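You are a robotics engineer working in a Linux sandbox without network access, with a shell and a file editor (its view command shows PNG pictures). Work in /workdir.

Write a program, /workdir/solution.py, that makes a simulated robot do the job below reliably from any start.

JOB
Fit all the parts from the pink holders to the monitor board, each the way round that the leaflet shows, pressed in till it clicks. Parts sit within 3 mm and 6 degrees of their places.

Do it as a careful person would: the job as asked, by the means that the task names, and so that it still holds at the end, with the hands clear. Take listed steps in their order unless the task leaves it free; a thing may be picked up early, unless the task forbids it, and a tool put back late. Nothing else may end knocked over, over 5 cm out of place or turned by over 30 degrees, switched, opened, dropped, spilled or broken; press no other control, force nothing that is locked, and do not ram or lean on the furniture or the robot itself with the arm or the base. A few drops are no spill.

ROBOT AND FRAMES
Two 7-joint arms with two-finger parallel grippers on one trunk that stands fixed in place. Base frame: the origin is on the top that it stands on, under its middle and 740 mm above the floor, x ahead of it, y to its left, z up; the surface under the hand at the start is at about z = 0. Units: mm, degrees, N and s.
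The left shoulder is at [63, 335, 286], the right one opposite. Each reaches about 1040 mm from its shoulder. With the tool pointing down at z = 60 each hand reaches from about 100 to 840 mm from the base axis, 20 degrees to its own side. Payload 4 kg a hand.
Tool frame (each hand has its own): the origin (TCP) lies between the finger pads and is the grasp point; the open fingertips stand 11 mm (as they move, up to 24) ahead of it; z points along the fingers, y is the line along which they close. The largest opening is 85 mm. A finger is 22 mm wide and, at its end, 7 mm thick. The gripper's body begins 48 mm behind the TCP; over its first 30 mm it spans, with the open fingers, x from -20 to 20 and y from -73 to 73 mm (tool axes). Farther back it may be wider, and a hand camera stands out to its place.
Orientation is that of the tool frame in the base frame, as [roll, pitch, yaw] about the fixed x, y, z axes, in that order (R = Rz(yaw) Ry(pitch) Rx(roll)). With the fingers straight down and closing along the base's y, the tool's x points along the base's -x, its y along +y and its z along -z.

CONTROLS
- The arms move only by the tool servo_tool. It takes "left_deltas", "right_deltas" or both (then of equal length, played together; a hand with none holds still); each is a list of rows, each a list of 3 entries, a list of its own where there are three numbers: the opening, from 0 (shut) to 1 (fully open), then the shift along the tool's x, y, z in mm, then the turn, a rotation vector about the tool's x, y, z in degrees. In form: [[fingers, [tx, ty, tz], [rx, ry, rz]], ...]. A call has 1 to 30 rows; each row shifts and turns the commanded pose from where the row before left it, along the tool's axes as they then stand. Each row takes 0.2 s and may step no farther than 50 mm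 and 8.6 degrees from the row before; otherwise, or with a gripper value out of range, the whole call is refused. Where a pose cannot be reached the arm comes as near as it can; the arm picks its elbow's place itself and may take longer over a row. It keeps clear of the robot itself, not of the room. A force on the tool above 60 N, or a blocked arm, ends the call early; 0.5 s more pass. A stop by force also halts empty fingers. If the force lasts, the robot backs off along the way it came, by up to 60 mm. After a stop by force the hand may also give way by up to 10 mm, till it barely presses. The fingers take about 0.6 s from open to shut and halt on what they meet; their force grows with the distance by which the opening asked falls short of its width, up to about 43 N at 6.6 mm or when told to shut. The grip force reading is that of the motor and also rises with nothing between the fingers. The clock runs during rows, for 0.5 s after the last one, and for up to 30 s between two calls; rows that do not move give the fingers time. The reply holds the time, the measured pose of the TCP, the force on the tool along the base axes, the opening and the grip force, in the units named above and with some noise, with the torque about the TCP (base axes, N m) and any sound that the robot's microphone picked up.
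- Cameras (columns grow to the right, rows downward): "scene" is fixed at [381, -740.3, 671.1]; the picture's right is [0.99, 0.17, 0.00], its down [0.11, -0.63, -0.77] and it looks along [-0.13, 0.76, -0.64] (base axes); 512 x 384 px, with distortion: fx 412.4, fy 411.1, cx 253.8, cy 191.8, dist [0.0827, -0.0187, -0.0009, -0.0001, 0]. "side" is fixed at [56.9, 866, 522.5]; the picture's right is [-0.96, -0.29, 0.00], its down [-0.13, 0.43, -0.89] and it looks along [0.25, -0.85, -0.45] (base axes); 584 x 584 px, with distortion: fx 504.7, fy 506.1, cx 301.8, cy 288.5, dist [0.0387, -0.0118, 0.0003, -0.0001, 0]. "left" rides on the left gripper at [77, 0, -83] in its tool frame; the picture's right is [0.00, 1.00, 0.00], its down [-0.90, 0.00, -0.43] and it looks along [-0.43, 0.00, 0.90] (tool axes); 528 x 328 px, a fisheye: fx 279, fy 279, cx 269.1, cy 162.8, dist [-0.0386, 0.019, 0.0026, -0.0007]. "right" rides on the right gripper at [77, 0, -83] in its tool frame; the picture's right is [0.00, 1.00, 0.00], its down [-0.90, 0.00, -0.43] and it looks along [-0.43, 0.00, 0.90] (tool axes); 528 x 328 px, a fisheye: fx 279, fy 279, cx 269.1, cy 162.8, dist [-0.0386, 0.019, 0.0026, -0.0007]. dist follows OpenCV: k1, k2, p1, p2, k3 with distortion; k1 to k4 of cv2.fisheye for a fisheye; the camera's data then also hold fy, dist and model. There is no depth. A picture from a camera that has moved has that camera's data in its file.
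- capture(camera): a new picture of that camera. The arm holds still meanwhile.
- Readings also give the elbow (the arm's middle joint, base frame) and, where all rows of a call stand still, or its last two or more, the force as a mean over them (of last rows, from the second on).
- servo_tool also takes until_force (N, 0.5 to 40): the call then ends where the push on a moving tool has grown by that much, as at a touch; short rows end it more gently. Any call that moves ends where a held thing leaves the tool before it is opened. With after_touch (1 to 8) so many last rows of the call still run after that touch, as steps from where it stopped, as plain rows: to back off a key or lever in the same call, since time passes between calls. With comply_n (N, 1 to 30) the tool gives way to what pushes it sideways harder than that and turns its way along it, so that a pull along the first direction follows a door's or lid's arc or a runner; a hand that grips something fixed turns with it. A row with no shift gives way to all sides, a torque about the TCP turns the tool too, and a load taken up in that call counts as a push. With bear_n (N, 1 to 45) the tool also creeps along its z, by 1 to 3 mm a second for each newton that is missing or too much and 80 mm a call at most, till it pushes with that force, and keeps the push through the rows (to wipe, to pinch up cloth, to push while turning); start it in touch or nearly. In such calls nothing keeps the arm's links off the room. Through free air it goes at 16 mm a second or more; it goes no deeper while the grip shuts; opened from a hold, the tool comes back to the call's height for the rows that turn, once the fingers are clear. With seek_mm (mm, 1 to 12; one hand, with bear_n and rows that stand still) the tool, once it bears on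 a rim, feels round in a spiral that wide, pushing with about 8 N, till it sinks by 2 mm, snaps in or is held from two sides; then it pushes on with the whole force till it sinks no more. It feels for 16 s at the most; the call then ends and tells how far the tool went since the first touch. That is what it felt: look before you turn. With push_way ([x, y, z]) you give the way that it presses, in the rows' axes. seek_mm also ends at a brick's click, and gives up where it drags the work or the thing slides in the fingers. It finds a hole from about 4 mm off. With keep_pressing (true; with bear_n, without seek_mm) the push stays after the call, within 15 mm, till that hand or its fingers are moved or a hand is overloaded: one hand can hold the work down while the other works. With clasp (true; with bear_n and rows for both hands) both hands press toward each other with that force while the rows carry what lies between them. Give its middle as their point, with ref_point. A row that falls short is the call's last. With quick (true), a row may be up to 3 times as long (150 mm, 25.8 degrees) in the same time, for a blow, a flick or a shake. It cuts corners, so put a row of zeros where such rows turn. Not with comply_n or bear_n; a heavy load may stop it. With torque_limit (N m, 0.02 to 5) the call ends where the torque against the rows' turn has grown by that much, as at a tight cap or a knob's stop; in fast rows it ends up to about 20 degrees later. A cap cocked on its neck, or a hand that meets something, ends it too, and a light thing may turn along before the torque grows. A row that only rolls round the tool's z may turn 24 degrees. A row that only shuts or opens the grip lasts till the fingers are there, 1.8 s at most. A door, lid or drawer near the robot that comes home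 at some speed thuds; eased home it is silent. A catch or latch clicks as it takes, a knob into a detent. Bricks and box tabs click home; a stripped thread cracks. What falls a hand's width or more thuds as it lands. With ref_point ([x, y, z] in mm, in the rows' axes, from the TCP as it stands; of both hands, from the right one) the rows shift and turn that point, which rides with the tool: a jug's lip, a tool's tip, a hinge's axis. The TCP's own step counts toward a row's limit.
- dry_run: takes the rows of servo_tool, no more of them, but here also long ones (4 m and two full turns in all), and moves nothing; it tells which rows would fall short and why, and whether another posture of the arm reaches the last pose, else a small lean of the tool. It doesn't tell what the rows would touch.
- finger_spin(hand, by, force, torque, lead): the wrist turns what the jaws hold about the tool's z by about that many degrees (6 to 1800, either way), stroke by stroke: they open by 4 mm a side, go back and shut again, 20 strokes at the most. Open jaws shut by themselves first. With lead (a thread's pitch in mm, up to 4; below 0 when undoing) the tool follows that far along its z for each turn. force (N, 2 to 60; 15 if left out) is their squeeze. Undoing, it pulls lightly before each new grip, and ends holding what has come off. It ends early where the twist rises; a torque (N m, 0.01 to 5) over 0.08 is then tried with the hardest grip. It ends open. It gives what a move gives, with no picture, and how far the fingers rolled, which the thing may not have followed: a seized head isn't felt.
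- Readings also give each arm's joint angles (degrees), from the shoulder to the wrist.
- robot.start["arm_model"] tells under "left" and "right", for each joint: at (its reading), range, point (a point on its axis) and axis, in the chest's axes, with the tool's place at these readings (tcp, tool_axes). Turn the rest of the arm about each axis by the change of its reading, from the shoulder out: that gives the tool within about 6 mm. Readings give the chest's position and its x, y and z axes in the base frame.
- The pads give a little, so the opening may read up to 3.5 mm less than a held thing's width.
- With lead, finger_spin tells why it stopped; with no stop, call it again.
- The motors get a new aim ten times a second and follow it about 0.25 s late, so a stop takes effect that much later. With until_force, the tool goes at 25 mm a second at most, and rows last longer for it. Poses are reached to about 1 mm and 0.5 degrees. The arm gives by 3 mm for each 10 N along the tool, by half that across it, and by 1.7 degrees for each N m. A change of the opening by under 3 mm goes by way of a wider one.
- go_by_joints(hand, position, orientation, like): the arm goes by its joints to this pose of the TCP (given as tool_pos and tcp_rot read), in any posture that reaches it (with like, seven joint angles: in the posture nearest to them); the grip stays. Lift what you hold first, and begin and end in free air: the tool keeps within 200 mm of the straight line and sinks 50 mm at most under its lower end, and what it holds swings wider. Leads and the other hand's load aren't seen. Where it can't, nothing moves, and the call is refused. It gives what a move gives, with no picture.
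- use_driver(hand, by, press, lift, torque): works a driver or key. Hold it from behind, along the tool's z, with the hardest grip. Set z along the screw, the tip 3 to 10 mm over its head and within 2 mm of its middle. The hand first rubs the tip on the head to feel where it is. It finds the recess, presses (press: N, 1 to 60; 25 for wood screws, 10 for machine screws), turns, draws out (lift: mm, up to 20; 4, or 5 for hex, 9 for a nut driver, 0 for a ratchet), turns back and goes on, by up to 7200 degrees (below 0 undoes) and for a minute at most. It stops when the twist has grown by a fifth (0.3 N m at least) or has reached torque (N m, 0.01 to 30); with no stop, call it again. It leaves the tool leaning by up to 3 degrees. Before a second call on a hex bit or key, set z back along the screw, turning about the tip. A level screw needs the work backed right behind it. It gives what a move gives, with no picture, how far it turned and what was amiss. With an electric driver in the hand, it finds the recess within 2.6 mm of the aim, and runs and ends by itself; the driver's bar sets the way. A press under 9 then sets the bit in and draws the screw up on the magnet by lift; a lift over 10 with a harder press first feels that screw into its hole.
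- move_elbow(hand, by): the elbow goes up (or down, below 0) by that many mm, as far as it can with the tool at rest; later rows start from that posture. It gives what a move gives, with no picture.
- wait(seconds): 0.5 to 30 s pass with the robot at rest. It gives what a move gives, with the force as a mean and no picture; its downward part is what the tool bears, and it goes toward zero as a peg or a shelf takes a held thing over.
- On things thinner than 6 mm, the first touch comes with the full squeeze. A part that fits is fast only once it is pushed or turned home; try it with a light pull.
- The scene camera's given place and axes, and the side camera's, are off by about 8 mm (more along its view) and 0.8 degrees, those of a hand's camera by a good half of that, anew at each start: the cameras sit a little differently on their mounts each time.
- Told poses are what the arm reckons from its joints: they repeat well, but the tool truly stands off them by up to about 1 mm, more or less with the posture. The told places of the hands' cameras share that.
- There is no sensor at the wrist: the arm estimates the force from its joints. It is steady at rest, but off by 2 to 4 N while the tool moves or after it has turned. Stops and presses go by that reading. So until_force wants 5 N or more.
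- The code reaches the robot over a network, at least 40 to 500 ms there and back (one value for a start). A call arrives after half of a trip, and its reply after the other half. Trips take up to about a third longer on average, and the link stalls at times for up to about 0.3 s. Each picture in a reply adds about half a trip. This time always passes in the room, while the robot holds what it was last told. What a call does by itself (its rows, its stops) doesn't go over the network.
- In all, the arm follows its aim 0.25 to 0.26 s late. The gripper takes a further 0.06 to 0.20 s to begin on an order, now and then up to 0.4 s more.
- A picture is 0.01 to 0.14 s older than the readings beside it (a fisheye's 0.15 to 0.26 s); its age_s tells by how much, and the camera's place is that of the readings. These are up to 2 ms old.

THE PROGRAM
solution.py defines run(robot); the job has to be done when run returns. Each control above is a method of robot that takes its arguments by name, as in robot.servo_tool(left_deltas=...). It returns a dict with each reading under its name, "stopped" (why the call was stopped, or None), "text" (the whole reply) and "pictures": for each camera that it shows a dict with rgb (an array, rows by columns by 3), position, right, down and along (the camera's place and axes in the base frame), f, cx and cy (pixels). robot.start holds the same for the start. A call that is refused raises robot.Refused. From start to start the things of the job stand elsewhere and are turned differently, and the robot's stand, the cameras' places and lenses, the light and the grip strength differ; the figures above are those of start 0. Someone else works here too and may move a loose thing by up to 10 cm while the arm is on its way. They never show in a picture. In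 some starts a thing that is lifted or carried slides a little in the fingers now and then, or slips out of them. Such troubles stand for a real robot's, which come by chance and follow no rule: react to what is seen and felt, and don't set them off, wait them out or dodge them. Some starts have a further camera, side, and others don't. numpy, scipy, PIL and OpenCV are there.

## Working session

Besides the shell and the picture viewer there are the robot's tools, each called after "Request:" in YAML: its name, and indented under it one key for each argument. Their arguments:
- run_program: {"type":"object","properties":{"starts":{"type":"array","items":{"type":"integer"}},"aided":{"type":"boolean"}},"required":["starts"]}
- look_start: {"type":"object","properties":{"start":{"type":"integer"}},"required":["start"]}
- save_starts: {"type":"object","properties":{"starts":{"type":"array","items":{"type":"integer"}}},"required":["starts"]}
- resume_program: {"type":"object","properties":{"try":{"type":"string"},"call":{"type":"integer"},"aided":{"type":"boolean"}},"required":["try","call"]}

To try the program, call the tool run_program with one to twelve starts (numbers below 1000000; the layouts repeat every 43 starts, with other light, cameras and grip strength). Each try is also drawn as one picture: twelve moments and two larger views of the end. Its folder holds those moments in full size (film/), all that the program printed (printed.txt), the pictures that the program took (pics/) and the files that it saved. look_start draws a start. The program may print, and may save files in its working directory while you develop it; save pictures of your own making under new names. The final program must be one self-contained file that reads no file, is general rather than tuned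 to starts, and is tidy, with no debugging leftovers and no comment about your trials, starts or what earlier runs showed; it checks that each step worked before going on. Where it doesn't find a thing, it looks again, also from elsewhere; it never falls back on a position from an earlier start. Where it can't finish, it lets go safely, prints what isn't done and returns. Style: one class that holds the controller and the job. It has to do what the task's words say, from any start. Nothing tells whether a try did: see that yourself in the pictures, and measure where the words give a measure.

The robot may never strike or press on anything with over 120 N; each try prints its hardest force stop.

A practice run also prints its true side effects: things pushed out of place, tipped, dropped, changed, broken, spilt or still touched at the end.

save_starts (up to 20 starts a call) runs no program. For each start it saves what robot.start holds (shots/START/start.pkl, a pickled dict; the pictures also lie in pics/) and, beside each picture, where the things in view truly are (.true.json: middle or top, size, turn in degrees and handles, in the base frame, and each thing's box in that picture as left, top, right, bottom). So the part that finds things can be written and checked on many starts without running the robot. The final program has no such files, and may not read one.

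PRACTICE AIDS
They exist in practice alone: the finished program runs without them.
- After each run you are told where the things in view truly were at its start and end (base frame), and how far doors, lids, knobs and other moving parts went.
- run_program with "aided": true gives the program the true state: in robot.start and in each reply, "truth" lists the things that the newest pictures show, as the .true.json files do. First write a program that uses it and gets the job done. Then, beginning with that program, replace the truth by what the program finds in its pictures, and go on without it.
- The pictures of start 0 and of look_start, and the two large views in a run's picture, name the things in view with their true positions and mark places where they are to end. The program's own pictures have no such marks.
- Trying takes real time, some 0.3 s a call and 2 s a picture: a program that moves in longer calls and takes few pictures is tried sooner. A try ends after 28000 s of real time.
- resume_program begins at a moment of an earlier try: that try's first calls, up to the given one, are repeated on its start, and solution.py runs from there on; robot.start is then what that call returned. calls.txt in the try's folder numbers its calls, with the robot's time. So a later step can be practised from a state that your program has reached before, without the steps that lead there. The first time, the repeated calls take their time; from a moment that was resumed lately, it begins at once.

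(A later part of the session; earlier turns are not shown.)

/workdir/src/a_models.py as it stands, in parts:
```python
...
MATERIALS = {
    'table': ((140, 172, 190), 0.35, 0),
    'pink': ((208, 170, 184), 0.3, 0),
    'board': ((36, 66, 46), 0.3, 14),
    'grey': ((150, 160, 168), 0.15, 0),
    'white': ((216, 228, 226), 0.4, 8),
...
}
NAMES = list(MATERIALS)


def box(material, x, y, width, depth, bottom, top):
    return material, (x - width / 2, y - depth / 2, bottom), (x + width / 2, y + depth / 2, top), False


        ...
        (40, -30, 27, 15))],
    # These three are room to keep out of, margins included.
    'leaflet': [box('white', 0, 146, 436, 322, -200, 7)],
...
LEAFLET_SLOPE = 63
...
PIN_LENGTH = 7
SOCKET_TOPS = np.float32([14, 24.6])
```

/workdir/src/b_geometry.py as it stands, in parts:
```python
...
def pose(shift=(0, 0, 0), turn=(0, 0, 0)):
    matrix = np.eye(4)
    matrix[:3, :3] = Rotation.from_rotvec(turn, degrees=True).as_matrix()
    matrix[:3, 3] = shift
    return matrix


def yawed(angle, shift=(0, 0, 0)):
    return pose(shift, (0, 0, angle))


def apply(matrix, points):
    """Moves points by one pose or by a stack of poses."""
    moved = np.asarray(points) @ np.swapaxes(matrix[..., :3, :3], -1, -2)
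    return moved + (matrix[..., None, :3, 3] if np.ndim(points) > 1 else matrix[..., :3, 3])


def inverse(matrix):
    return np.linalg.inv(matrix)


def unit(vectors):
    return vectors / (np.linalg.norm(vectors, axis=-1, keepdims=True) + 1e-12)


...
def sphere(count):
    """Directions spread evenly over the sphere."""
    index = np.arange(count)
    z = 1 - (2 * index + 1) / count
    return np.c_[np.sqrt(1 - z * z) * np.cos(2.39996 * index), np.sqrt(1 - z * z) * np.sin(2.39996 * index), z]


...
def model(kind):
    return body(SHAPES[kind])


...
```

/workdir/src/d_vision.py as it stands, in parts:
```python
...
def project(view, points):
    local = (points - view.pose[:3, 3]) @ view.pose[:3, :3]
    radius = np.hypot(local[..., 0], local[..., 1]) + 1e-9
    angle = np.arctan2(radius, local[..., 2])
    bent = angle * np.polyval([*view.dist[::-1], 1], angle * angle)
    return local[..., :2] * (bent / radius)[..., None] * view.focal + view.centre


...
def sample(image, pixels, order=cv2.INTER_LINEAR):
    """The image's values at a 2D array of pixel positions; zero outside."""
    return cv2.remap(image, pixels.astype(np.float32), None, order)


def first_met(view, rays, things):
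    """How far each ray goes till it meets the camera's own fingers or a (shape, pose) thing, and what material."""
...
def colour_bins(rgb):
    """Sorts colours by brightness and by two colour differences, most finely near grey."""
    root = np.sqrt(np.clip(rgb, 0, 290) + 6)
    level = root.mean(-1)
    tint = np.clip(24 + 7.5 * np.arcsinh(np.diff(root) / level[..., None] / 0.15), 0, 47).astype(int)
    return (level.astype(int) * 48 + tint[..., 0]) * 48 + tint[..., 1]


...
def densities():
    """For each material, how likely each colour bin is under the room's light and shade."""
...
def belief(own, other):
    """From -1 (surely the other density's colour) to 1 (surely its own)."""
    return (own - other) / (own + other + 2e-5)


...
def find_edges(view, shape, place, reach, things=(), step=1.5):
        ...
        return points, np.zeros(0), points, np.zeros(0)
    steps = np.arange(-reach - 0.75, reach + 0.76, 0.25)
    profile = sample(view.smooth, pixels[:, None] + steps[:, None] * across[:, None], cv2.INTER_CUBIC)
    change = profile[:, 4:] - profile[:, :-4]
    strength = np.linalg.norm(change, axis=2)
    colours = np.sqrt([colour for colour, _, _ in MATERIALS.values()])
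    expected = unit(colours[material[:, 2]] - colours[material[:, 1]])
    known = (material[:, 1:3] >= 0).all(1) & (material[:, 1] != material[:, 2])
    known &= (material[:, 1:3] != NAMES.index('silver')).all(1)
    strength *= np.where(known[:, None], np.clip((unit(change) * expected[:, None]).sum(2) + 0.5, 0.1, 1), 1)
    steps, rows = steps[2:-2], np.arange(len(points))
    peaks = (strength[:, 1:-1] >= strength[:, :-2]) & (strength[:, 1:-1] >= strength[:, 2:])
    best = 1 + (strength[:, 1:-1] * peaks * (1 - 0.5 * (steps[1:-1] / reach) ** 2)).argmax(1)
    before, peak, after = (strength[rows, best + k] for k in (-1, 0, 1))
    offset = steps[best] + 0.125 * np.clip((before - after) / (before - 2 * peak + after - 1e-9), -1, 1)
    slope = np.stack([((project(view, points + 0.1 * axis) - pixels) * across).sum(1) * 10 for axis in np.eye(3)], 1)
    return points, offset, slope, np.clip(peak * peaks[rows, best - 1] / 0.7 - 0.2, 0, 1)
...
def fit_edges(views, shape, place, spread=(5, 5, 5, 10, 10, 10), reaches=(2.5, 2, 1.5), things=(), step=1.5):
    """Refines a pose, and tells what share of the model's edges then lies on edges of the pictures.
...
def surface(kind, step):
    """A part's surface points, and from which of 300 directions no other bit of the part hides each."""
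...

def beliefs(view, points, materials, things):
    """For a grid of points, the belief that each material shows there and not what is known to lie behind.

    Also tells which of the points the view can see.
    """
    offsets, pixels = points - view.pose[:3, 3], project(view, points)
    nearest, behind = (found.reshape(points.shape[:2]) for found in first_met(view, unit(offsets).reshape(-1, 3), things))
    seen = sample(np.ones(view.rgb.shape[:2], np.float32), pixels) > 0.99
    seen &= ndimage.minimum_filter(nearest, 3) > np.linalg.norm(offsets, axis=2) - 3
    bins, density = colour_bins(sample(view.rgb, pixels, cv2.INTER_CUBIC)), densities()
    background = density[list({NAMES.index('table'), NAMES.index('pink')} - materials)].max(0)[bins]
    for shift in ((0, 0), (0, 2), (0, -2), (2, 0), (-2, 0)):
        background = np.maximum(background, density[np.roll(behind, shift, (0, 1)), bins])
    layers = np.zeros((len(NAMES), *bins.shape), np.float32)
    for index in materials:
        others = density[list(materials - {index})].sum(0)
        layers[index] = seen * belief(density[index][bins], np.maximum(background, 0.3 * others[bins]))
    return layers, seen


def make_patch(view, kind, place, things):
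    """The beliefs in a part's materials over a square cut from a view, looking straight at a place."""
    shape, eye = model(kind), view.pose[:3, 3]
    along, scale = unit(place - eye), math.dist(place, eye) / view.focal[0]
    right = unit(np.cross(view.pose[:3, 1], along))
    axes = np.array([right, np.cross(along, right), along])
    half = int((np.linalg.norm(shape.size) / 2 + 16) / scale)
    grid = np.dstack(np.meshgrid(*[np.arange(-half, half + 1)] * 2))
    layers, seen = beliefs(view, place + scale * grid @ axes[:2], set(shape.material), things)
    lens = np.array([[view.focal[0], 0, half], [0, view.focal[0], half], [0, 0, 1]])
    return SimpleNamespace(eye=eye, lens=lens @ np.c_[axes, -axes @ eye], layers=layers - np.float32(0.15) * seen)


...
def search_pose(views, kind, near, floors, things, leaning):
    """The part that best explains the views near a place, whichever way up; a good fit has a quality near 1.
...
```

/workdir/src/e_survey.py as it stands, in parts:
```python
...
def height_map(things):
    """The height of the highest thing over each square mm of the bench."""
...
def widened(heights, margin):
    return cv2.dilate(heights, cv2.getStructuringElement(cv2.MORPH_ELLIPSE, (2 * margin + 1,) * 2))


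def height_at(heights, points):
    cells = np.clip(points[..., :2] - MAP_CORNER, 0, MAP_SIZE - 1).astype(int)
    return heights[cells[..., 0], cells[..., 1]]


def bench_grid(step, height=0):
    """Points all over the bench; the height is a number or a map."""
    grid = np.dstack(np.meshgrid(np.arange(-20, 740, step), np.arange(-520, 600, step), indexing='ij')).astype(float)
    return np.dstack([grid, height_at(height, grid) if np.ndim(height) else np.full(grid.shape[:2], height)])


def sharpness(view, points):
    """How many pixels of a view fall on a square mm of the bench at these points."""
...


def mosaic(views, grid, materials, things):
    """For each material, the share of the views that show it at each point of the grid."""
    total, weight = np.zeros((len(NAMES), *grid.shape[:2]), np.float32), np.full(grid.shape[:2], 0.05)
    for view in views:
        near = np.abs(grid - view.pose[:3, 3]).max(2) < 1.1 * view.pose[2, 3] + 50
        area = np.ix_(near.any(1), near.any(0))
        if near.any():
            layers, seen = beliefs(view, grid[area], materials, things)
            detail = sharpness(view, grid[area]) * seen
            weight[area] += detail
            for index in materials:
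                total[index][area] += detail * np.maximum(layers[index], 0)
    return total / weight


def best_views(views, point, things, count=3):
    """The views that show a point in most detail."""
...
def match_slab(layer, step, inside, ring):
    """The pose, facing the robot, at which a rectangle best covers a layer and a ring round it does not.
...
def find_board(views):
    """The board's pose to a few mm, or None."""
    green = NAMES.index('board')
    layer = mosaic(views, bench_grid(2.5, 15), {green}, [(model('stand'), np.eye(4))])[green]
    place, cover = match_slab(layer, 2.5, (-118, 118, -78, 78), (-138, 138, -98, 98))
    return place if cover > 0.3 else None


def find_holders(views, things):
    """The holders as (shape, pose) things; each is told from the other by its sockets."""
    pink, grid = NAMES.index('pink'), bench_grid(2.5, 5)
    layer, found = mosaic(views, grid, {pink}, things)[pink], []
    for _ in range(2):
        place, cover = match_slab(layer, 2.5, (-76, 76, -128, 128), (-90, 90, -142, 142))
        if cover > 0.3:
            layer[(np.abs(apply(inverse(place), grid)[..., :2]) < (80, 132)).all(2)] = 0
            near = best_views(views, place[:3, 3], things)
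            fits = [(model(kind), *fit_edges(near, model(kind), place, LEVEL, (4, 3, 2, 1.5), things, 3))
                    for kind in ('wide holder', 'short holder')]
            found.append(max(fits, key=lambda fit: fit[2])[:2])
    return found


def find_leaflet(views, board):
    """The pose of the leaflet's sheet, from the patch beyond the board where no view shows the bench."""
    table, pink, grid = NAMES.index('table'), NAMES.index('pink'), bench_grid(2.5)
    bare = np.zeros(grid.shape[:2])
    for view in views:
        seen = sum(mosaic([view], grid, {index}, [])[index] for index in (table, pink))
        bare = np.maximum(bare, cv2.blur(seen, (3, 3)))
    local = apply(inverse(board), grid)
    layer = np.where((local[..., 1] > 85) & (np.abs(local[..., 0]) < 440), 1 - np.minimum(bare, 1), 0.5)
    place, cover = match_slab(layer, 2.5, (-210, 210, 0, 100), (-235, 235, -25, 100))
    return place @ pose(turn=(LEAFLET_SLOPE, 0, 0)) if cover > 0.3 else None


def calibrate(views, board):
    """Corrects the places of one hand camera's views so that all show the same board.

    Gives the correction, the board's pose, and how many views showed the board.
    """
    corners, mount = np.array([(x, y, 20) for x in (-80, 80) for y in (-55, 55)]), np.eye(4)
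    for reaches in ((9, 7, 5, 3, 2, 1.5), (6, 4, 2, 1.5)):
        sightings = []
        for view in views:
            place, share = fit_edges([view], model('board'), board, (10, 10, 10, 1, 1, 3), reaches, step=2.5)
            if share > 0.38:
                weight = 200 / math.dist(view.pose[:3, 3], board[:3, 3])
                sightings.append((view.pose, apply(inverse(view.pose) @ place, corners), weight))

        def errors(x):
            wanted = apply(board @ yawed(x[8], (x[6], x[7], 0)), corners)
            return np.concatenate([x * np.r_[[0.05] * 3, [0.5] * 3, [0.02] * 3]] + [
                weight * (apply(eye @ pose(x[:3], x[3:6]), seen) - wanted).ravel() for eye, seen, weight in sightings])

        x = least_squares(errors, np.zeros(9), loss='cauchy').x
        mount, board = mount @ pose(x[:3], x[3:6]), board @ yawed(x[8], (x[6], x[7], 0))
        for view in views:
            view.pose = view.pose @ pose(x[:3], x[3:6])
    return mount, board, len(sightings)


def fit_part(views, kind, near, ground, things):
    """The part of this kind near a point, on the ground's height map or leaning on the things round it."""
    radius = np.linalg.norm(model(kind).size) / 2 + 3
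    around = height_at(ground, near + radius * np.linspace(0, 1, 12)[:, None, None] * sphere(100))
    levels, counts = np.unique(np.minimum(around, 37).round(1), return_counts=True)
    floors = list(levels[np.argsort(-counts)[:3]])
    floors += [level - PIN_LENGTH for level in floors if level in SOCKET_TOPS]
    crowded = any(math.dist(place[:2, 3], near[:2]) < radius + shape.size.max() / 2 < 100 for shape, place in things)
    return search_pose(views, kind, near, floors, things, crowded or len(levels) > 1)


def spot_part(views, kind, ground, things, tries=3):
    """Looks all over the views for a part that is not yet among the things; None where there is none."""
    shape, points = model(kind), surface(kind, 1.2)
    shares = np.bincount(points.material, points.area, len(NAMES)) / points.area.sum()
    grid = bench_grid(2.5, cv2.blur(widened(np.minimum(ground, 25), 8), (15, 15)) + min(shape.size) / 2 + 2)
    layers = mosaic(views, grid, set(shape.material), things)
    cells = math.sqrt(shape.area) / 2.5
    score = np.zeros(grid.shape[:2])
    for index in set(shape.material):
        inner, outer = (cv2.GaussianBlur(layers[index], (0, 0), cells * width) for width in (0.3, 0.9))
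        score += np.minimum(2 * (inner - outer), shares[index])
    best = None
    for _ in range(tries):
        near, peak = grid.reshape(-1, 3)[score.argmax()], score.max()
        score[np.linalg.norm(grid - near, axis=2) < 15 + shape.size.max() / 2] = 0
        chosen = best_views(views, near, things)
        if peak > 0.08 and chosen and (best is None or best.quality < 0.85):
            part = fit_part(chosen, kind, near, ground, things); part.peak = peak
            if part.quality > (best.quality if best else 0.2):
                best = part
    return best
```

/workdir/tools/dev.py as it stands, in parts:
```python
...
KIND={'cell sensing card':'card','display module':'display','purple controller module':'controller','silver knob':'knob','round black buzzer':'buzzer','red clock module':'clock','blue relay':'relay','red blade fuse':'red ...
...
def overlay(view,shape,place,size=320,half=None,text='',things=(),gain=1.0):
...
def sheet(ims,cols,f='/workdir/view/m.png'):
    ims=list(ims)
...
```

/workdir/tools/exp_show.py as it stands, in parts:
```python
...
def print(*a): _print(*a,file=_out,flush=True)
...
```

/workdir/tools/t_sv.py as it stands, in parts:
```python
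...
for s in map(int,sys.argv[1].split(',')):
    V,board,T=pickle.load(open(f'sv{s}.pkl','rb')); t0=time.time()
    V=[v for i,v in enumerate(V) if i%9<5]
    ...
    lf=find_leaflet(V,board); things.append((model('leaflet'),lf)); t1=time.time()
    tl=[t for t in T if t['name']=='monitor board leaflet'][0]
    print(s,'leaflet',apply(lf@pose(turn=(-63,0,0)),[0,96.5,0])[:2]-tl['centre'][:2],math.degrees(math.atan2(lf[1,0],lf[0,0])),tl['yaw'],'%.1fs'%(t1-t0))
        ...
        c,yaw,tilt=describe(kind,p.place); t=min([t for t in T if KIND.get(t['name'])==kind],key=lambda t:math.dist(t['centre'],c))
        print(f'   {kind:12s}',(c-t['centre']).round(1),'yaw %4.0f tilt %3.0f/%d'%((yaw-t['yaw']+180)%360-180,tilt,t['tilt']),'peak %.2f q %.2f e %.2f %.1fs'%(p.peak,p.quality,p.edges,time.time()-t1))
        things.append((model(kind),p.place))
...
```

View /workdir/start0/pics/000_scene.png

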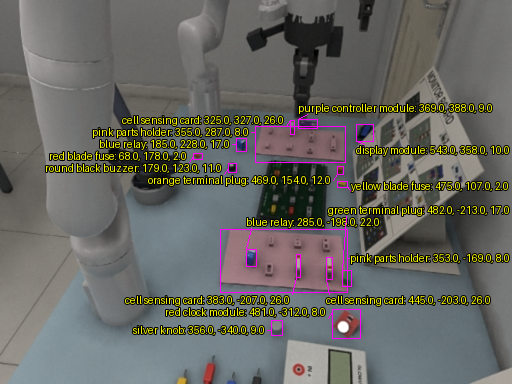

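```bash
cd /workdir/tools; cat > t_lf.py <<'E'
from dev import *
ims=[]
for s in map(int,sys.argv[1].split(',')):
    V,board,T=pickle.load(open(f'sv{s}.pkl','rb'))
    views=[v for i,v in enumerate(V) if i%9<5]
    table, pink, grid = NAMES.index('table'), NAMES.index('pink'), bench_grid(2.5)
    bare = np.zeros(grid.shape[:2])
    for view in views:
        seen = sum(mosaic([view], grid, {index}, [])[index] for index in (table, pink))
        bare = np.maximum(bare, cv2.blur(seen, (3, 3)))
    im=np.dstack([np.clip(bare*255,0,255).astype(np.uint8)]*3)
    tl=[t for t in T if t['name']=='monitor board leaflet'][0]
    P=apply(yawed(tl['yaw'],np.array(tl['centre'])*[1,1,0]),[(-210,-96.5,0),(210,-96.5,0),(210,96.5,0),(-210,96.5,0)])
    cv2.polylines(im,[np.int32((P[:,1::-1]-[-520,-20])/2.5)],True,(255,0,0))
    ims.append(np.ascontiguousarray(im[::-1,::-1]))
    v=views[1]; ims.append(cv2.resize(np.clip(v.rgb,0,255).astype(np.uint8),im.shape[1::-1]))
    v=views[6]; ims.append(cv2.resize(np.clip(v.rgb,0,255).astype(np.uint8),im.shape[1::-1]))
sheet(ims,3)
E
python3 t_lf.py 5,22,26,29
```

```text
(no output)
```

View /workdir/view/m.png

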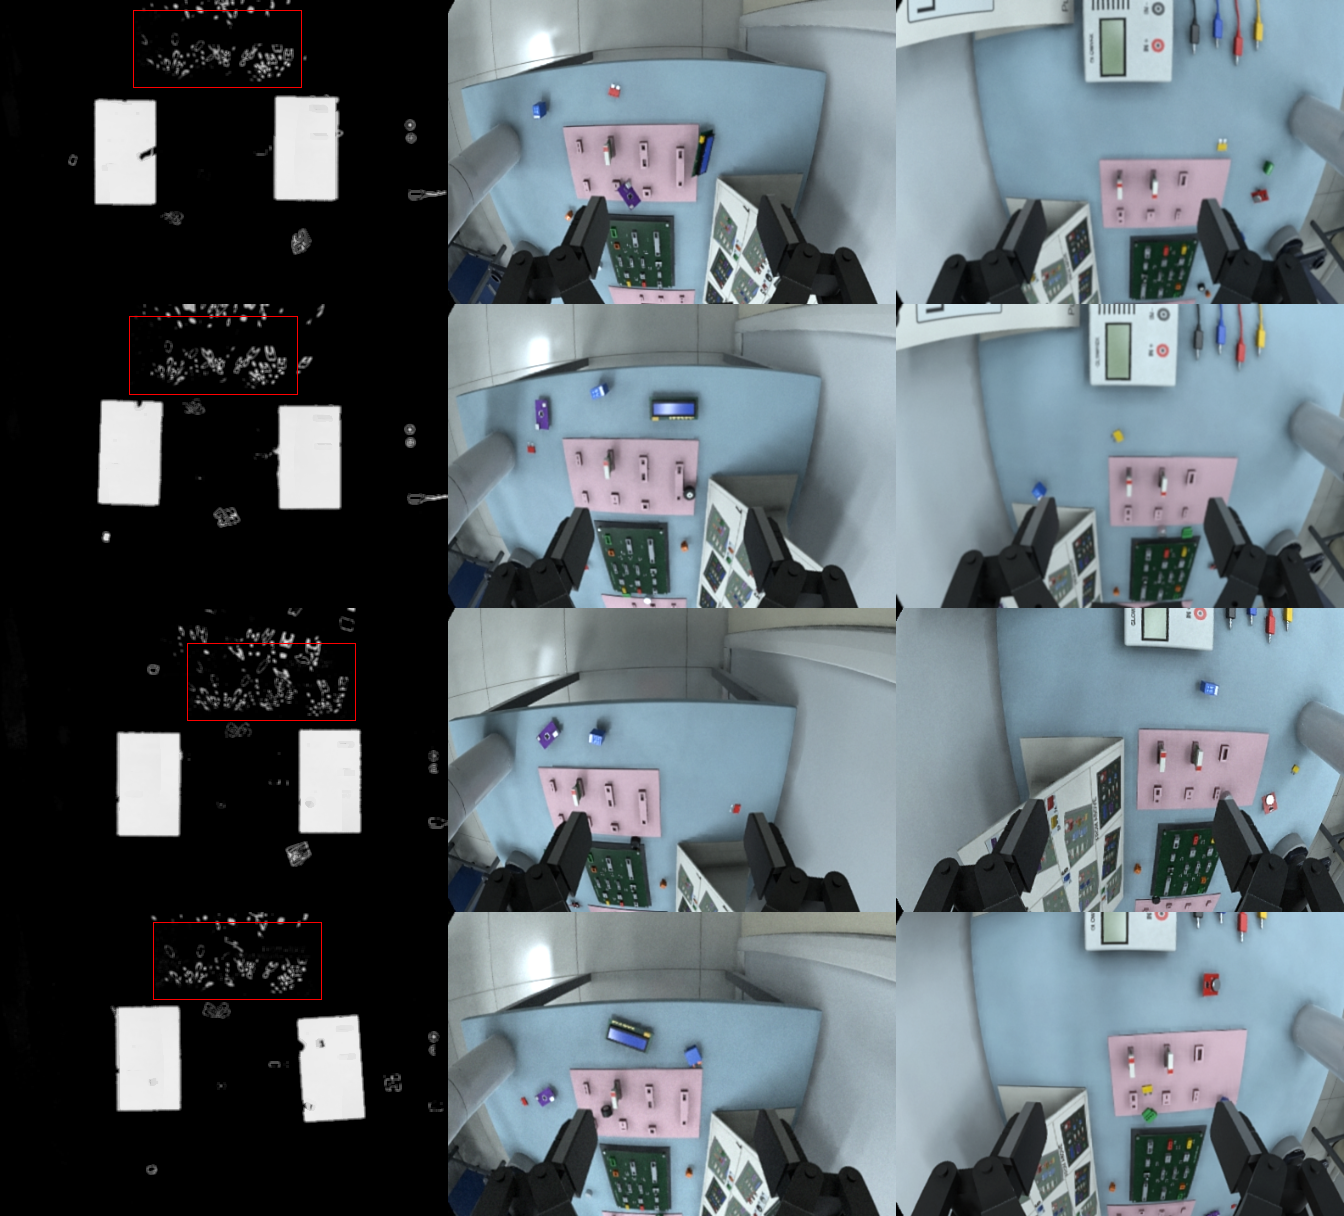

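```bash
cd /workdir; python3 - <<'E'
s=open('src/e_survey.py').read()
a=s.index('def find_leaflet'); b=s.index('def calibrate')
s=s[:a]+'''def find_leaflet(views, board):
    """The pose of the leaflet's sheet, from the patch beyond the board where no view shows the bench; or None."""
    table, pink, white = (densities()[NAMES.index(name)] for name in ('table', 'pink', 'white'))
    bench, grid = np.float32(belief(table + pink, white) > 0.6), bench_grid(2.5)
    bare = np.max([cv2.blur(bench[colour_bins(sample(view.rgb, project(view, grid)))], (3, 3))
                   * (sharpness(view, grid) > 0.1) for view in views], 0)
    local = apply(inverse(board), grid)
    layer = (1 - bare) * (local[..., 1] > 85) * (np.abs(local[..., 0]) < 440)
    place, cover = match_slab(layer, 2.5, (-210, 210, 0, 100), (-235, 235, -25, 100))
    if cover < 0.3:
        return None
    return fit_edges(views, model('sheet'), place @ pose(turn=(LEAFLET_SLOPE, 0, 0)), LEVEL, (4, 3, 2), step=4)[0]


'''+s[b:]
open('src/e_survey.py','w').write(s)
s=open('src/a_models.py').read()
s=s.replace("""    # These three are room""","""    'sheet': [box('white', 0, 148.5, 420, 297, -1, 0)],
    # These three are room""")
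open('src/a_models.py','w').write(s)
E
cd tools; cat > t_lf.py <<'E'
from dev import *
ims=[]
for s in map(int,sys.argv[1].split(',')):
    V,board,T=pickle.load(open(f'sv{s}.pkl','rb'))
    views=[v for i,v in enumerate(V) if i%9<5]
    table, pink, white = (densities()[NAMES.index(name)] for name in ('table', 'pink', 'white'))
    bench, grid = np.float32(belief(table + pink, white) > 0.6), bench_grid(2.5)
    bare = np.max([cv2.blur(bench[colour_bins(sample(view.rgb, project(view, grid)))], (3, 3))
                   * (sharpness(view, grid) > 0.1) for view in views], 0)
    im=np.dstack([np.clip(bare*255,0,255).astype(np.uint8)]*3)
    tl=[t for t in T if t['name']=='monitor board leaflet'][0]
    P=apply(yawed(tl['yaw'],np.array(tl['centre'])*[1,1,0]),[(-210,-96.5,0),(210,-96.5,0),(210,96.5,0),(-210,96.5,0)])
    cv2.polylines(im,[np.int32((P[:,1::-1]-[-520,-20])/2.5)],True,(255,0,0))
    ims.append(np.ascontiguousarray(im[::-1,::-1]))
    t0=time.time(); lf=find_leaflet(views,board)
    print(s,'leaflet',apply(lf@pose(turn=(-63,0,0)),[0,96.5,0])[:2]-tl['centre'][:2],math.degrees(math.atan2(lf[1,0],lf[0,0])),tl['yaw'],time.time()-t0)
sheet(ims,2)
E
python3 t_lf.py 5,22,26,29
```

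```text
5 leaflet [102.34   2.05] -88.42394388617647 -90.0 0.9491293430328369
22 leaflet [100.38   1.31] -88.78467031122094 -90.0 0.9518687725067139
26 leaflet [1.88 0.18] -90.35153179824461 -90.0 0.9164714813232422
29 leaflet [103.31   2.1 ] -88.19939485742829 -90.0 0.8718843460083008
```

View /workdir/view/m.png

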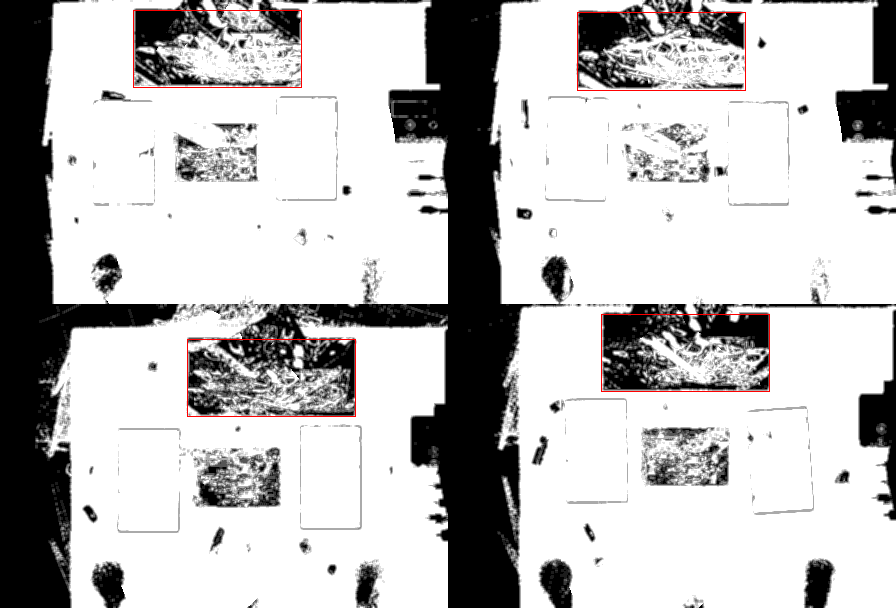

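```bash
cd /workdir; python3 - <<'E'
s=open('src/e_survey.py').read()
a=s.index('def find_leaflet'); b=s.index('def calibrate')
s=s[:a]+'''def find_leaflet(views, board):
    """The pose of the leaflet's sheet, from the patch beyond the board where it hides the bench; or None."""
    table, pink, white = (densities()[NAMES.index(name)] for name in ('table', 'pink', 'white'))
    bench, grid = np.float32(belief(table + pink, white) > 0.6), bench_grid(2.5)
    bare = sum(cv2.erode(bench[colour_bins(sample(view.rgb, project(view, grid)))], np.ones((2, 2)))
               * (sharpness(view, grid) > 0.1) for view in views)
    local = apply(inverse(board), grid)
    layer = (1 - np.minimum(bare, 3) / 3) * (local[..., 1] > 85) * (np.abs(local[..., 0]) < 440)
    place, cover = match_slab(layer, 2.5, (-210, 210, 0, 100), (-235, 235, -25, 100))
    if cover < 0.3:
        return None
    return fit_edges(views, model('sheet'), place @ pose(turn=(LEAFLET_SLOPE, 0, 0)), LEVEL, (4, 3, 2), step=4)[0]


'''+s[b:]
open('src/e_survey.py','w').write(s)
s=open('tools/t_lf.py').read()
a=s.index('    bare = np.max'); b=s.index('    im=np')
s=s[:a]+'''    bare = np.minimum(sum(cv2.erode(bench[colour_bins(sample(view.rgb, project(view, grid)))], np.ones((2, 2)))
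               * (sharpness(view, grid) > 0.1) for view in views),3)/3
'''+s[b:]
open('tools/t_lf.py','w').write(s)
E
cd tools; python3 t_lf.py 5,22,26,29
```

```text
5 leaflet [ 3.26 -0.56] -90.13322786446454 -90.0 1.0275638103485107
22 leaflet [2.73 0.1 ] -90.49132499297585 -90.0 1.0153818130493164
26 leaflet [1.9  0.17] -90.35024998653991 -90.0 0.9113688468933105
29 leaflet [2.95 0.13] -89.98228617840863 -90.0 0.9146604537963867
```

View /workdir/view/m.png

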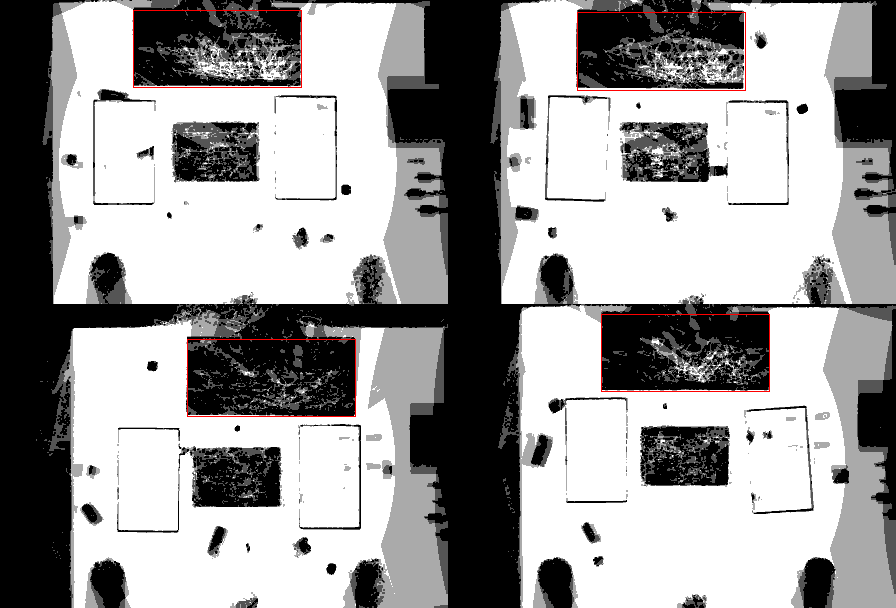

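```bash
cd /workdir; sed -i 's/(-210, 210, 0, 100), (-235, 235, -25, 100))/(-210, 210, 0, 25), (-235, 235, -25, 25))/' src/e_survey.py; cd tools; python3 t_lf.py 5,22,26,29; python3 t_sv.py 5,22,26,29
```

```text
5 leaflet [ 3.28 -0.56] -90.13265523796657 -90.0 0.846337080001831
22 leaflet [2.73 0.1 ] -90.49132499297585 -90.0 1.1124944686889648
26 leaflet [1.9  0.17] -90.35024998653991 -90.0 0.9453713893890381
29 leaflet [2.95 0.13] -89.98228617840863 -90.0 1.0202608108520508
5 leaflet [ 3.28 -0.56] -90.13265523796657 -90.0 1.1s
  holder 7 [-0.15  0.89] -90.2 -90.0 2.3s
  holder 8 [ 1.25 -1.43] -90.1 -90.0 2.3s
  map 0.18
   display      [ 1.6 -0.9  0.5] yaw   -0 tilt  48/46 peak 0.69 q 0.82 e 0.66 4.6s
   controller   [ 1.2 -0.3  0.4] yaw    1 tilt  39/38 peak 0.73 q 0.97 e 0.59 2.5s
   clock        [0.6 0.4 0.3] yaw    0 tilt  29/29 peak 0.73 q 0.90 e 0.66 1.9s
   card         [-0.4  0.4 -0.7] yaw    0 tilt   0/0 peak 0.61 q 0.88 e 0.70 2.1s
   card         [-0.5  0.4 -0.7] yaw   -1 tilt   0/0 peak 0.50 q 0.85 e 0.65 1.8s
   card         [ 0.9 -1.1 -2.7] yaw   -1 tilt   0/0 peak 0.44 q 0.82 e 0.66 2.8s
   buzzer       [ 1.4 -1.7 -0.6] yaw  -86 tilt   0/0 peak 0.75 q 0.82 e 0.74 3.7s
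   relay        [ 1.5  0.5 -0.7] yaw    1 tilt   0/0 peak 0.91 q 1.14 e 0.66 1.6s
   relay        [ 0.4 -0.4 -0.7] yaw    0 tilt   0/0 peak 0.90 q 1.20 e 0.70 1.5s
   green plug   [ 0.2 -0.2 -0.7] yaw -180 tilt   0/0 peak 0.92 q 0.88 e 0.54 2.4s
   orange plug  [ 1.3 -1.8 -0.8] yaw    2 tilt   0/0 peak 0.81 q 0.94 e 0.73 2.1s
   knob         [ 0.7 -0.4 -0.7] yaw   17 tilt   0/0 peak 0.92 q 1.05 e 0.59 1.7s
   red fuse     [ 1.6 -0.2 -0. ] yaw -180 tilt  90/88 peak 0.93 q 1.15 e 0.72 1.3s
   yellow fuse  [ 0.3 -0.9  0. ] yaw    0 tilt  90/88 peak 0.89 q 1.18 e 0.69 1.4s
22 leaflet [2.73 0.1 ] -90.49132499297585 -90.0 0.7s
  holder 8 [ 1.17 -0.86] -91.9 -92.0 2.0s
  holder 7 [-0.04  1.16] -89.9 -90.0 2.0s
  map 0.11
   display      [  77.1 -453.6    6.4] yaw   90 tilt 117/0 peak 0.43 q 0.45 e 0.41 2.6s
   controller   [ 1.1 -0.2 -0.2] yaw   -0 tilt   0/0 peak 0.75 q 1.09 e 0.64 1.2s
   clock        [ 0.7 -0.5  0.3] yaw    1 tilt  29/29 peak 0.74 q 1.03 e 0.74 1.3s
   card         [ 0.3  1.  -0.5] yaw    0 tilt   2/0 peak 0.56 q 0.85 e 0.67 3.2s
   card         [ 1.3 -1.2 -0.7] yaw   -1 tilt   0/0 peak 0.44 q 0.88 e 0.71 3.6s
   card         [-0.1  1.1 -2.7] yaw   -1 tilt   0/0 peak 0.47 q 0.78 e 0.60 3.6s
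   buzzer       [ 0.3 -0.4 -0.7] yaw  154 tilt   0/0 peak 0.94 q 1.09 e 0.78 2.3s
   relay        [ 0.2  1.5 -0.7] yaw    1 tilt   0/0 peak 0.89 q 1.28 e 0.68 1.6s
   relay        [ 0.8 -0.4 -0.7] yaw    0 tilt   0/0 peak 0.80 q 1.15 e 0.72 1.7s
   green plug   [-0.2  0.7  1.5] yaw -180 tilt  96/90 peak 0.92 q 1.31 e 0.65 2.2s
   orange plug  [ 0.4 -1.1 -0.7] yaw   -1 tilt   0/0 peak 0.85 q 0.71 e 0.51 1.9s
   knob         [-0.   2.1 -2.7] yaw   10 tilt   0/20 peak 0.95 q 0.83 e 0.39 2.9s
   red fuse     [ 1.5  0.2 -0. ] yaw  180 tilt  90/88 peak 0.73 q 0.68 e 0.65 2.1s
   yellow fuse  [ 0.6  0.5 -0. ] yaw  179 tilt  90/88 peak 0.91 q 1.11 e 0.67 1.6s
26 leaflet [1.9  0.17] -90.35024998653991 -90.0 0.9s
  holder 8 [-0.69  0.33] -90.4 -90.0 2.3s
  holder 7 [ 0.49 -0.09] -89.9 -90.0 2.3s
  map 0.14
   display      [-0.  -0.1 -0.7] yaw    0 tilt   0/0 peak 0.49 q 1.08 e 0.77 1.8s
   controller   [-0.7 -0.3 -0.2] yaw   -0 tilt   0/0 peak 0.73 q 1.16 e 0.70 1.4s
   clock        [ 0.3 -0.3  0.3] yaw    0 tilt  29/29 peak 0.75 q 1.19 e 0.79 1.5s
   card         [ 0.5  0.3 -0.8] yaw    0 tilt   0/0 peak 0.52 q 0.95 e 0.74 1.8s
   card         [-0.3  0.6 -0.7] yaw   -1 tilt   0/0 peak 0.47 q 0.88 e 0.70 1.9s
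   card         [ 0.6 -0.1 -0.8] yaw   -0 tilt   0/0 peak 0.44 q 0.80 e 0.64 2.5s
   buzzer       [-0.9  0.9  0.8] yaw  144 tilt 171/165 peak 0.85 q 1.14 e 0.66 2.1s
   relay        [-0.   0.7 -0.7] yaw   -0 tilt   0/0 peak 0.91 q 1.19 e 0.74 1.4s
   relay        [ 0.9 -0.2 -0.7] yaw    1 tilt   0/0 peak 0.91 q 1.16 e 0.74 1.3s
   green plug   [ 0.4 -0.1 -0.7] yaw -179 tilt   0/0 peak 0.92 q 1.07 e 0.66 1.6s
   orange plug  [ 0.1  0.4 -0.7] yaw  180 tilt   0/0 peak 0.91 q 0.92 e 0.60 1.5s
   knob         [ 0.9  0.4 -1. ] yaw   14 tilt   4/0 peak 0.98 q 1.23 e 0.72 2.0s
   red fuse     [-1.2  0.9  0. ] yaw    1 tilt  90/88 peak 0.91 q 1.06 e 0.67 1.6s
   yellow fuse  [ 0.7  0.2 -0. ] yaw -178 tilt  90/88 peak 0.92 q 1.12 e 0.69 1.7s
29 leaflet [2.95 0.13] -89.98228617840863 -90.0 1.0s
  holder 8 [ 0.19 -0.42] -89.3 -89.0 2.1s
  holder 7 [0.87 0.02] -86.1 -86.0 2.1s
  map 0.12
   display      [ 166.7 -480.     6.4] yaw  -71 tilt 117/0 peak 0.44 q 0.56 e 0.50 3.9s
   controller   [ 0.8 -0.4 -0.2] yaw    0 tilt   0/0 peak 0.79 q 1.15 e 0.62 1.5s
   clock        [-0.2 -0.   0.3] yaw    0 tilt  29/29 peak 0.73 q 1.21 e 0.80 1.4s
   card         [ 1.   0.5 -0.8] yaw    1 tilt   2/0 peak 0.59 q 0.96 e 0.77 1.8s
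   card         [ 0.4 -0.2 -0.7] yaw   -0 tilt   0/0 peak 0.47 q 0.86 e 0.66 1.8s
   card         [ 0.5 -0.6 -0. ] yaw   -0 tilt   1/0 peak 0.42 q 0.83 e 0.73 3.0s
   buzzer       [ 219.1 -244.8   14.7] yaw  115 tilt 142/90 peak 0.68 q 0.85 e 0.53 3.5s
   relay        [ 0.8 -0.5 -0.4] yaw    0 tilt  90/90 peak 0.92 q 1.39 e 0.68 1.8s
   relay        [-0.  -0.1 -0.6] yaw   -0 tilt   2/0 peak 0.75 q 1.08 e 0.81 2.7s
   green plug   [-0.1  1.  -0.2] yaw  179 tilt  94/90 peak 0.95 q 1.34 e 0.72 2.3s
   orange plug  [ 0.1 -0.  -0.7] yaw  177 tilt   0/0 peak 0.86 q 0.84 e 0.56 1.7s
   knob         [ 0.6 -0.4 -0.7] yaw  -26 tilt   0/0 peak 0.86 q 1.24 e 0.75 1.7s
   red fuse     [ 0.8 -0.1 -0. ] yaw -180 tilt  90/88 peak 0.93 q 1.02 e 0.73 1.6s
   yellow fuse  [ 0.1  0.8 -0. ] yaw   -0 tilt  90/88 peak 0.88 q 1.24 e 0.72 1.7s
```

```bash
cd /workdir/tools; cat > t_sp.py <<'E'
from dev import *
ims=[]
for s in (22,29):
    V,board,T=pickle.load(open(f'sv{s}.pkl','rb'))
    views=[v for i,v in enumerate(V) if i%9<5]
    things=[(model('stand'),np.eye(4)),(model('bench'),board),(model('board'),board)]
    things.append((model('leaflet'),find_leaflet(views,board))); things+=find_holders(views,things); ground=height_map(things)
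    kind='display'
    shape, points = model(kind), surface(kind, 1.2)
    shares = np.bincount(points.material, points.area, len(NAMES)) / points.area.sum()
    print({NAMES[i]:round(float(x),2) for i,x in enumerate(shares) if x>0})
    grid = bench_grid(2.5, cv2.blur(widened(np.minimum(ground, 25), 8), (15, 15)) + min(shape.size) / 2 + 2)
    layers = mosaic(views, grid, set(shape.material), things)
    cells = math.sqrt(shape.area) / 2.5
    score = np.zeros(grid.shape[:2])
    for index in set(shape.material):
        inner, outer = (cv2.GaussianBlur(layers[index], (0, 0), cells * width) for width in (0.3, 0.9))
        score += np.minimum(2 * (inner - outer), shares[index])
    ims.append(np.ascontiguousarray((np.dstack([layers[NAMES.index(n)] for n in ('black','teal','blue')])*255).astype(np.uint8)[::-1,::-1]))
    ims.append(np.ascontiguousarray(np.dstack([np.clip(score*400,0,255)]*3).astype(np.uint8)[::-1,::-1]))
    t=[t for t in T if KIND.get(t['name'])==kind][0]; print(t['centre'])
    vs=best_views(views,np.array(t['centre']),things); p=fit_part(vs,kind,np.array(t['centre'],float),ground,things); print(len(vs),p.quality,p.edges)
    ims.append(cv2.resize(overlay(vs[0],shape,p.place),ims[0].shape[1::-1]))
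sheet(ims,3)
E
python3 t_sp.py
```

```text
{'black': 0.36, 'yellow': 0.02, 'teal': 0.48, 'blue': 0.13}
[452.0, 402.0, 10.0]
3 0.810306136455244 0.6970759105443646
{'black': 0.36, 'yellow': 0.02, 'teal': 0.48, 'blue': 0.13}
[369.0, 364.0, 10.0]
3 1.040521803808165 0.6875843583340763
```

View /workdir/view/m.png

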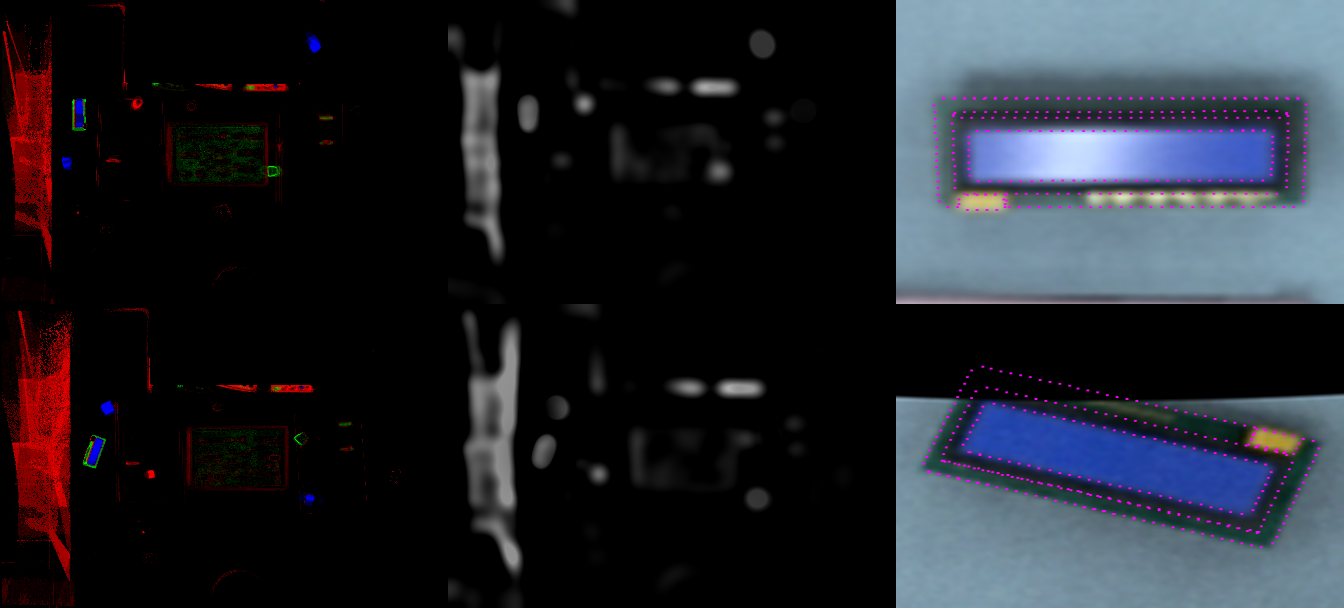

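```bash
cd /workdir; python3 - <<'E'
s=open('src/d_vision.py').read()
a=s.index('def beliefs'); b=s.index('def make_patch')
s=s[:a]+'''def beliefs(view, points, materials, things):
    """For a grid of points, the belief that each material shows there and not what is known to lie behind.

    The table's layer stands for the holders too. Also tells which of the points the view can see.
    """
    offsets, pixels = points - view.pose[:3, 3], project(view, points)
    nearest, behind = (found.reshape(points.shape[:2]) for found in first_met(view, unit(offsets).reshape(-1, 3), things))
    seen = sample(np.ones(view.rgb.shape[:2], np.float32), pixels) > 0.99
    seen &= ndimage.minimum_filter(nearest, 3) > np.linalg.norm(offsets, axis=2) - 3
    bins, density = colour_bins(sample(view.rgb, pixels, cv2.INTER_CUBIC)), densities()
    bare = background = density[list({TABLE, PINK} - materials)].max(0)[bins]
    for shift in ((0, 0), (0, 2), (0, -2), (2, 0), (-2, 0)):
        background = np.maximum(background, density[np.roll(behind, shift, (0, 1)), bins])
    layers = np.zeros((len(NAMES), *bins.shape), np.float32)
    layers[TABLE] = seen & (belief(bare, density[WHITE][bins]) > 0.6)
    for index in materials:
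        others = density[list(materials - {index})].sum(0)
        layers[index] = seen * belief(density[index][bins], np.maximum(background, 0.3 * others[bins]))
    return layers, seen


'''+s[b:]
s=s.replace("NAMES.index('silver')","SILVER")
open('src/d_vision.py','w').write(s)
s=open('src/a_models.py').read()
s=s.replace("NAMES = list(MATERIALS)\n","NAMES = list(MATERIALS)\nTABLE, PINK, BOARD, WHITE, SILVER = (NAMES.index(name) for name in ('table', 'pink', 'board', 'white', 'silver'))\n")
open('src/a_models.py','w').write(s)
s=open('src/e_survey.py').read()
s=s.replace("            for index in materials:\n","            for index in {TABLE, *materials}:\n")
s=s.replace("""    green = NAMES.index('board')
    layer = mosaic(views, bench_grid(2.5, 15), {green}, [(model('stand'), np.eye(4))])[green]""","""    layer = mosaic(views, bench_grid(2.5, 15), {BOARD}, [(model('stand'), np.eye(4))])[BOARD]""")
s=s.replace("""    pink, grid = NAMES.index('pink'), bench_grid(2.5, 5)
    layer, found = mosaic(views, grid, {pink}, things)[pink], []""","""    grid = bench_grid(2.5, 5)
    layer, found = mosaic(views, grid, {PINK}, things)[PINK], []""")
a=s.index("    table, pink, white = ("); b=s.index("    place, cover = match_slab(layer, 2.5, (-210")
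s=s[:a]+'''    grid = bench_grid(2.5)
    local = apply(inverse(board), grid)
    layer = np.maximum(0, 1 - 2 * mosaic(views, grid, set(), [])[TABLE]) * (local[..., 1] > 85) * (np.abs(local[..., 0]) < 440)
'''+s[b:]
a=s.index("def fit_part")
s=s[:a]+'''def fit_part(views, kind, near, ground, things):
    """The part of this kind near a point, on the ground's height map or leaning on the things round it."""
    radius = np.linalg.norm(model(kind).size) / 2 + 3
    around = height_at(ground, near + radius * np.linspace(0, 1, 12)[:, None, None] * sphere(100))
    levels, counts = np.unique(around.round(1), return_counts=True)
    floors = list(levels[np.argsort(-counts)[:3]])
    floors += [level - PIN_LENGTH for level in floors if level in SOCKET_TOPS]
    crowded = any(math.dist(place[:2, 3], near[:2]) < radius + shape.size.max() / 2 < 100 for shape, place in things)
    return search_pose(views, kind, near, floors, things, crowded or len(levels) > 1)


def spot_part(views, kind, ground, things, tries=4):
    """Looks all over the views for a part that is not yet among the things; None where there is none."""
    shape, points = model(kind), surface(kind, 1.2)
    shares = np.bincount(points.material, points.area, len(NAMES)) / points.area.sum()
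    grid = bench_grid(2.5, cv2.blur(widened(ground, 8), (15, 15)) + min(shape.size) / 2 + 2)
    layers = mosaic(views, grid, set(shape.material), things)
    layers *= ndimage.grey_closing((layers[TABLE] > 0.4) | (height_at(ground, grid) > 0), 24)
    cells = math.sqrt(shape.area) / 2.5
    score = np.zeros(grid.shape[:2])
    for index in set(shape.material):
        inner, outer = (cv2.GaussianBlur(layers[index], (0, 0), cells * width) for width in (0.3, 0.9))
        score += np.minimum(2 * (inner - outer), shares[index])
    best = None
    for _ in range(tries):
        near, peak = grid.reshape(-1, 3)[score.argmax()], score.max()
        score[np.linalg.norm(grid - near, axis=2) < 15 + shape.size.max() / 2] = 0
        chosen = best_views(views, near, things)
        if peak > 0.08 and chosen and (best is None or best.quality < 0.95):
            part = fit_part(chosen, kind, near, ground, things)
            if part.quality > (best.quality if best else 0.45):
                best = part
    return best
'''
open('src/e_survey.py','w').write(s)
s=open('tools/t_sv.py').read()
s=s.replace("ground=height_map(things)","ground=height_map([things[2]]+H)").replace("'peak %.2f q","'q").replace("p.peak,","")
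open('tools/t_sv.py','w').write(s)
E
cd tools; python3 t_sv.py 5,22 > /tmp/a.txt & python3 t_sv.py 26,29 > /tmp/b.txt; wait; cat /tmp/a.txt /tmp/b.txt | grep -E "leaflet|display|buzzer|card|NONE|holder"
```

```text
5 leaflet [ 3.27 -0.57] -90.1329216592879 -90.0 1.3s
  holder 7 [-0.15  0.89] -90.2 -90.0 2.5s
  holder 8 [ 1.25 -1.43] -90.1 -90.0 2.5s
   display      [ 1.6 -0.9  0.5] yaw   -0 tilt  48/46 q 0.82 e 0.66 4.7s
   card         [-0.4  0.4 -0.7] yaw    0 tilt   0/0 q 0.88 e 0.70 6.8s
   card         [-0.5  0.4 -0.7] yaw   -1 tilt   0/0 q 0.85 e 0.65 4.2s
   card         [ 0.9 -1.1 -2.7] yaw   -1 tilt   0/0 q 0.82 e 0.66 4.9s
   buzzer       [ 1.4 -1.7 -0.6] yaw  -86 tilt   0/0 q 0.82 e 0.74 3.7s
22 leaflet [2.72 0.1 ] -90.48716233212103 -90.0 1.3s
  holder 8 [ 1.17 -0.86] -91.9 -92.0 2.3s
  holder 7 [-0.04  1.16] -89.9 -90.0 2.3s
   display      [-68.6  90.6  29.8] yaw   86 tilt  90/0 q 0.46 e 0.38 7.4s
   card         [ 1.3 -1.2 -0.7] yaw   -1 tilt   0/0 q 0.88 e 0.71 6.4s
   card         [ 0.3  1.  -0.5] yaw    0 tilt   2/0 q 0.85 e 0.67 8.3s
   card         [-0.1  1.1 -2.7] yaw   -1 tilt   0/0 q 0.78 e 0.60 5.9s
   buzzer       [ 0.3 -0.4 -0.7] yaw  154 tilt   0/0 q 1.09 e 0.78 2.5s
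26 leaflet [1.9  0.17] -90.35170488991814 -90.0 2.0s
  holder 8 [-0.69  0.33] -90.4 -90.0 2.5s
  holder 7 [ 0.49 -0.09] -89.9 -90.0 2.5s
   display      [-0.  -0.1 -0.7] yaw    0 tilt   0/0 q 1.08 e 0.77 2.5s
   card         [ 0.5  0.3 -0.8] yaw    0 tilt   0/0 q 0.95 e 0.74 2.9s
   card         [-0.3  0.6 -0.7] yaw   -1 tilt   0/0 q 0.88 e 0.70 6.6s
   card         [ 0.6 -0.1 -0.8] yaw   -0 tilt   0/0 q 0.80 e 0.64 4.6s
   buzzer       [-0.9  0.9  0.8] yaw  144 tilt 171/165 q 1.14 e 0.66 4.3s
29 leaflet [2.95 0.13] -89.98228617840863 -90.0 1.2s
  holder 8 [ 0.19 -0.42] -89.3 -89.0 2.4s
  holder 7 [0.87 0.02] -86.1 -86.0 2.4s
   display      [ 0.2 -1.  -0.6] yaw   -1 tilt   0/0 q 0.84 e 0.64 3.7s
   card         [ 1.   0.5 -0.8] yaw    1 tilt   2/0 q 0.96 e 0.77 3.1s
   card         [ 0.4 -0.2 -0.7] yaw   -0 tilt   0/0 q 0.86 e 0.66 5.4s
   card         [ 0.5 -0.6 -0. ] yaw   -0 tilt   1/0 q 0.83 e 0.73 4.0s
   buzzer       [ 0.2 -0.2  0.1] yaw -180 tilt  90/90 q 0.81 e 0.60 3.8s
```

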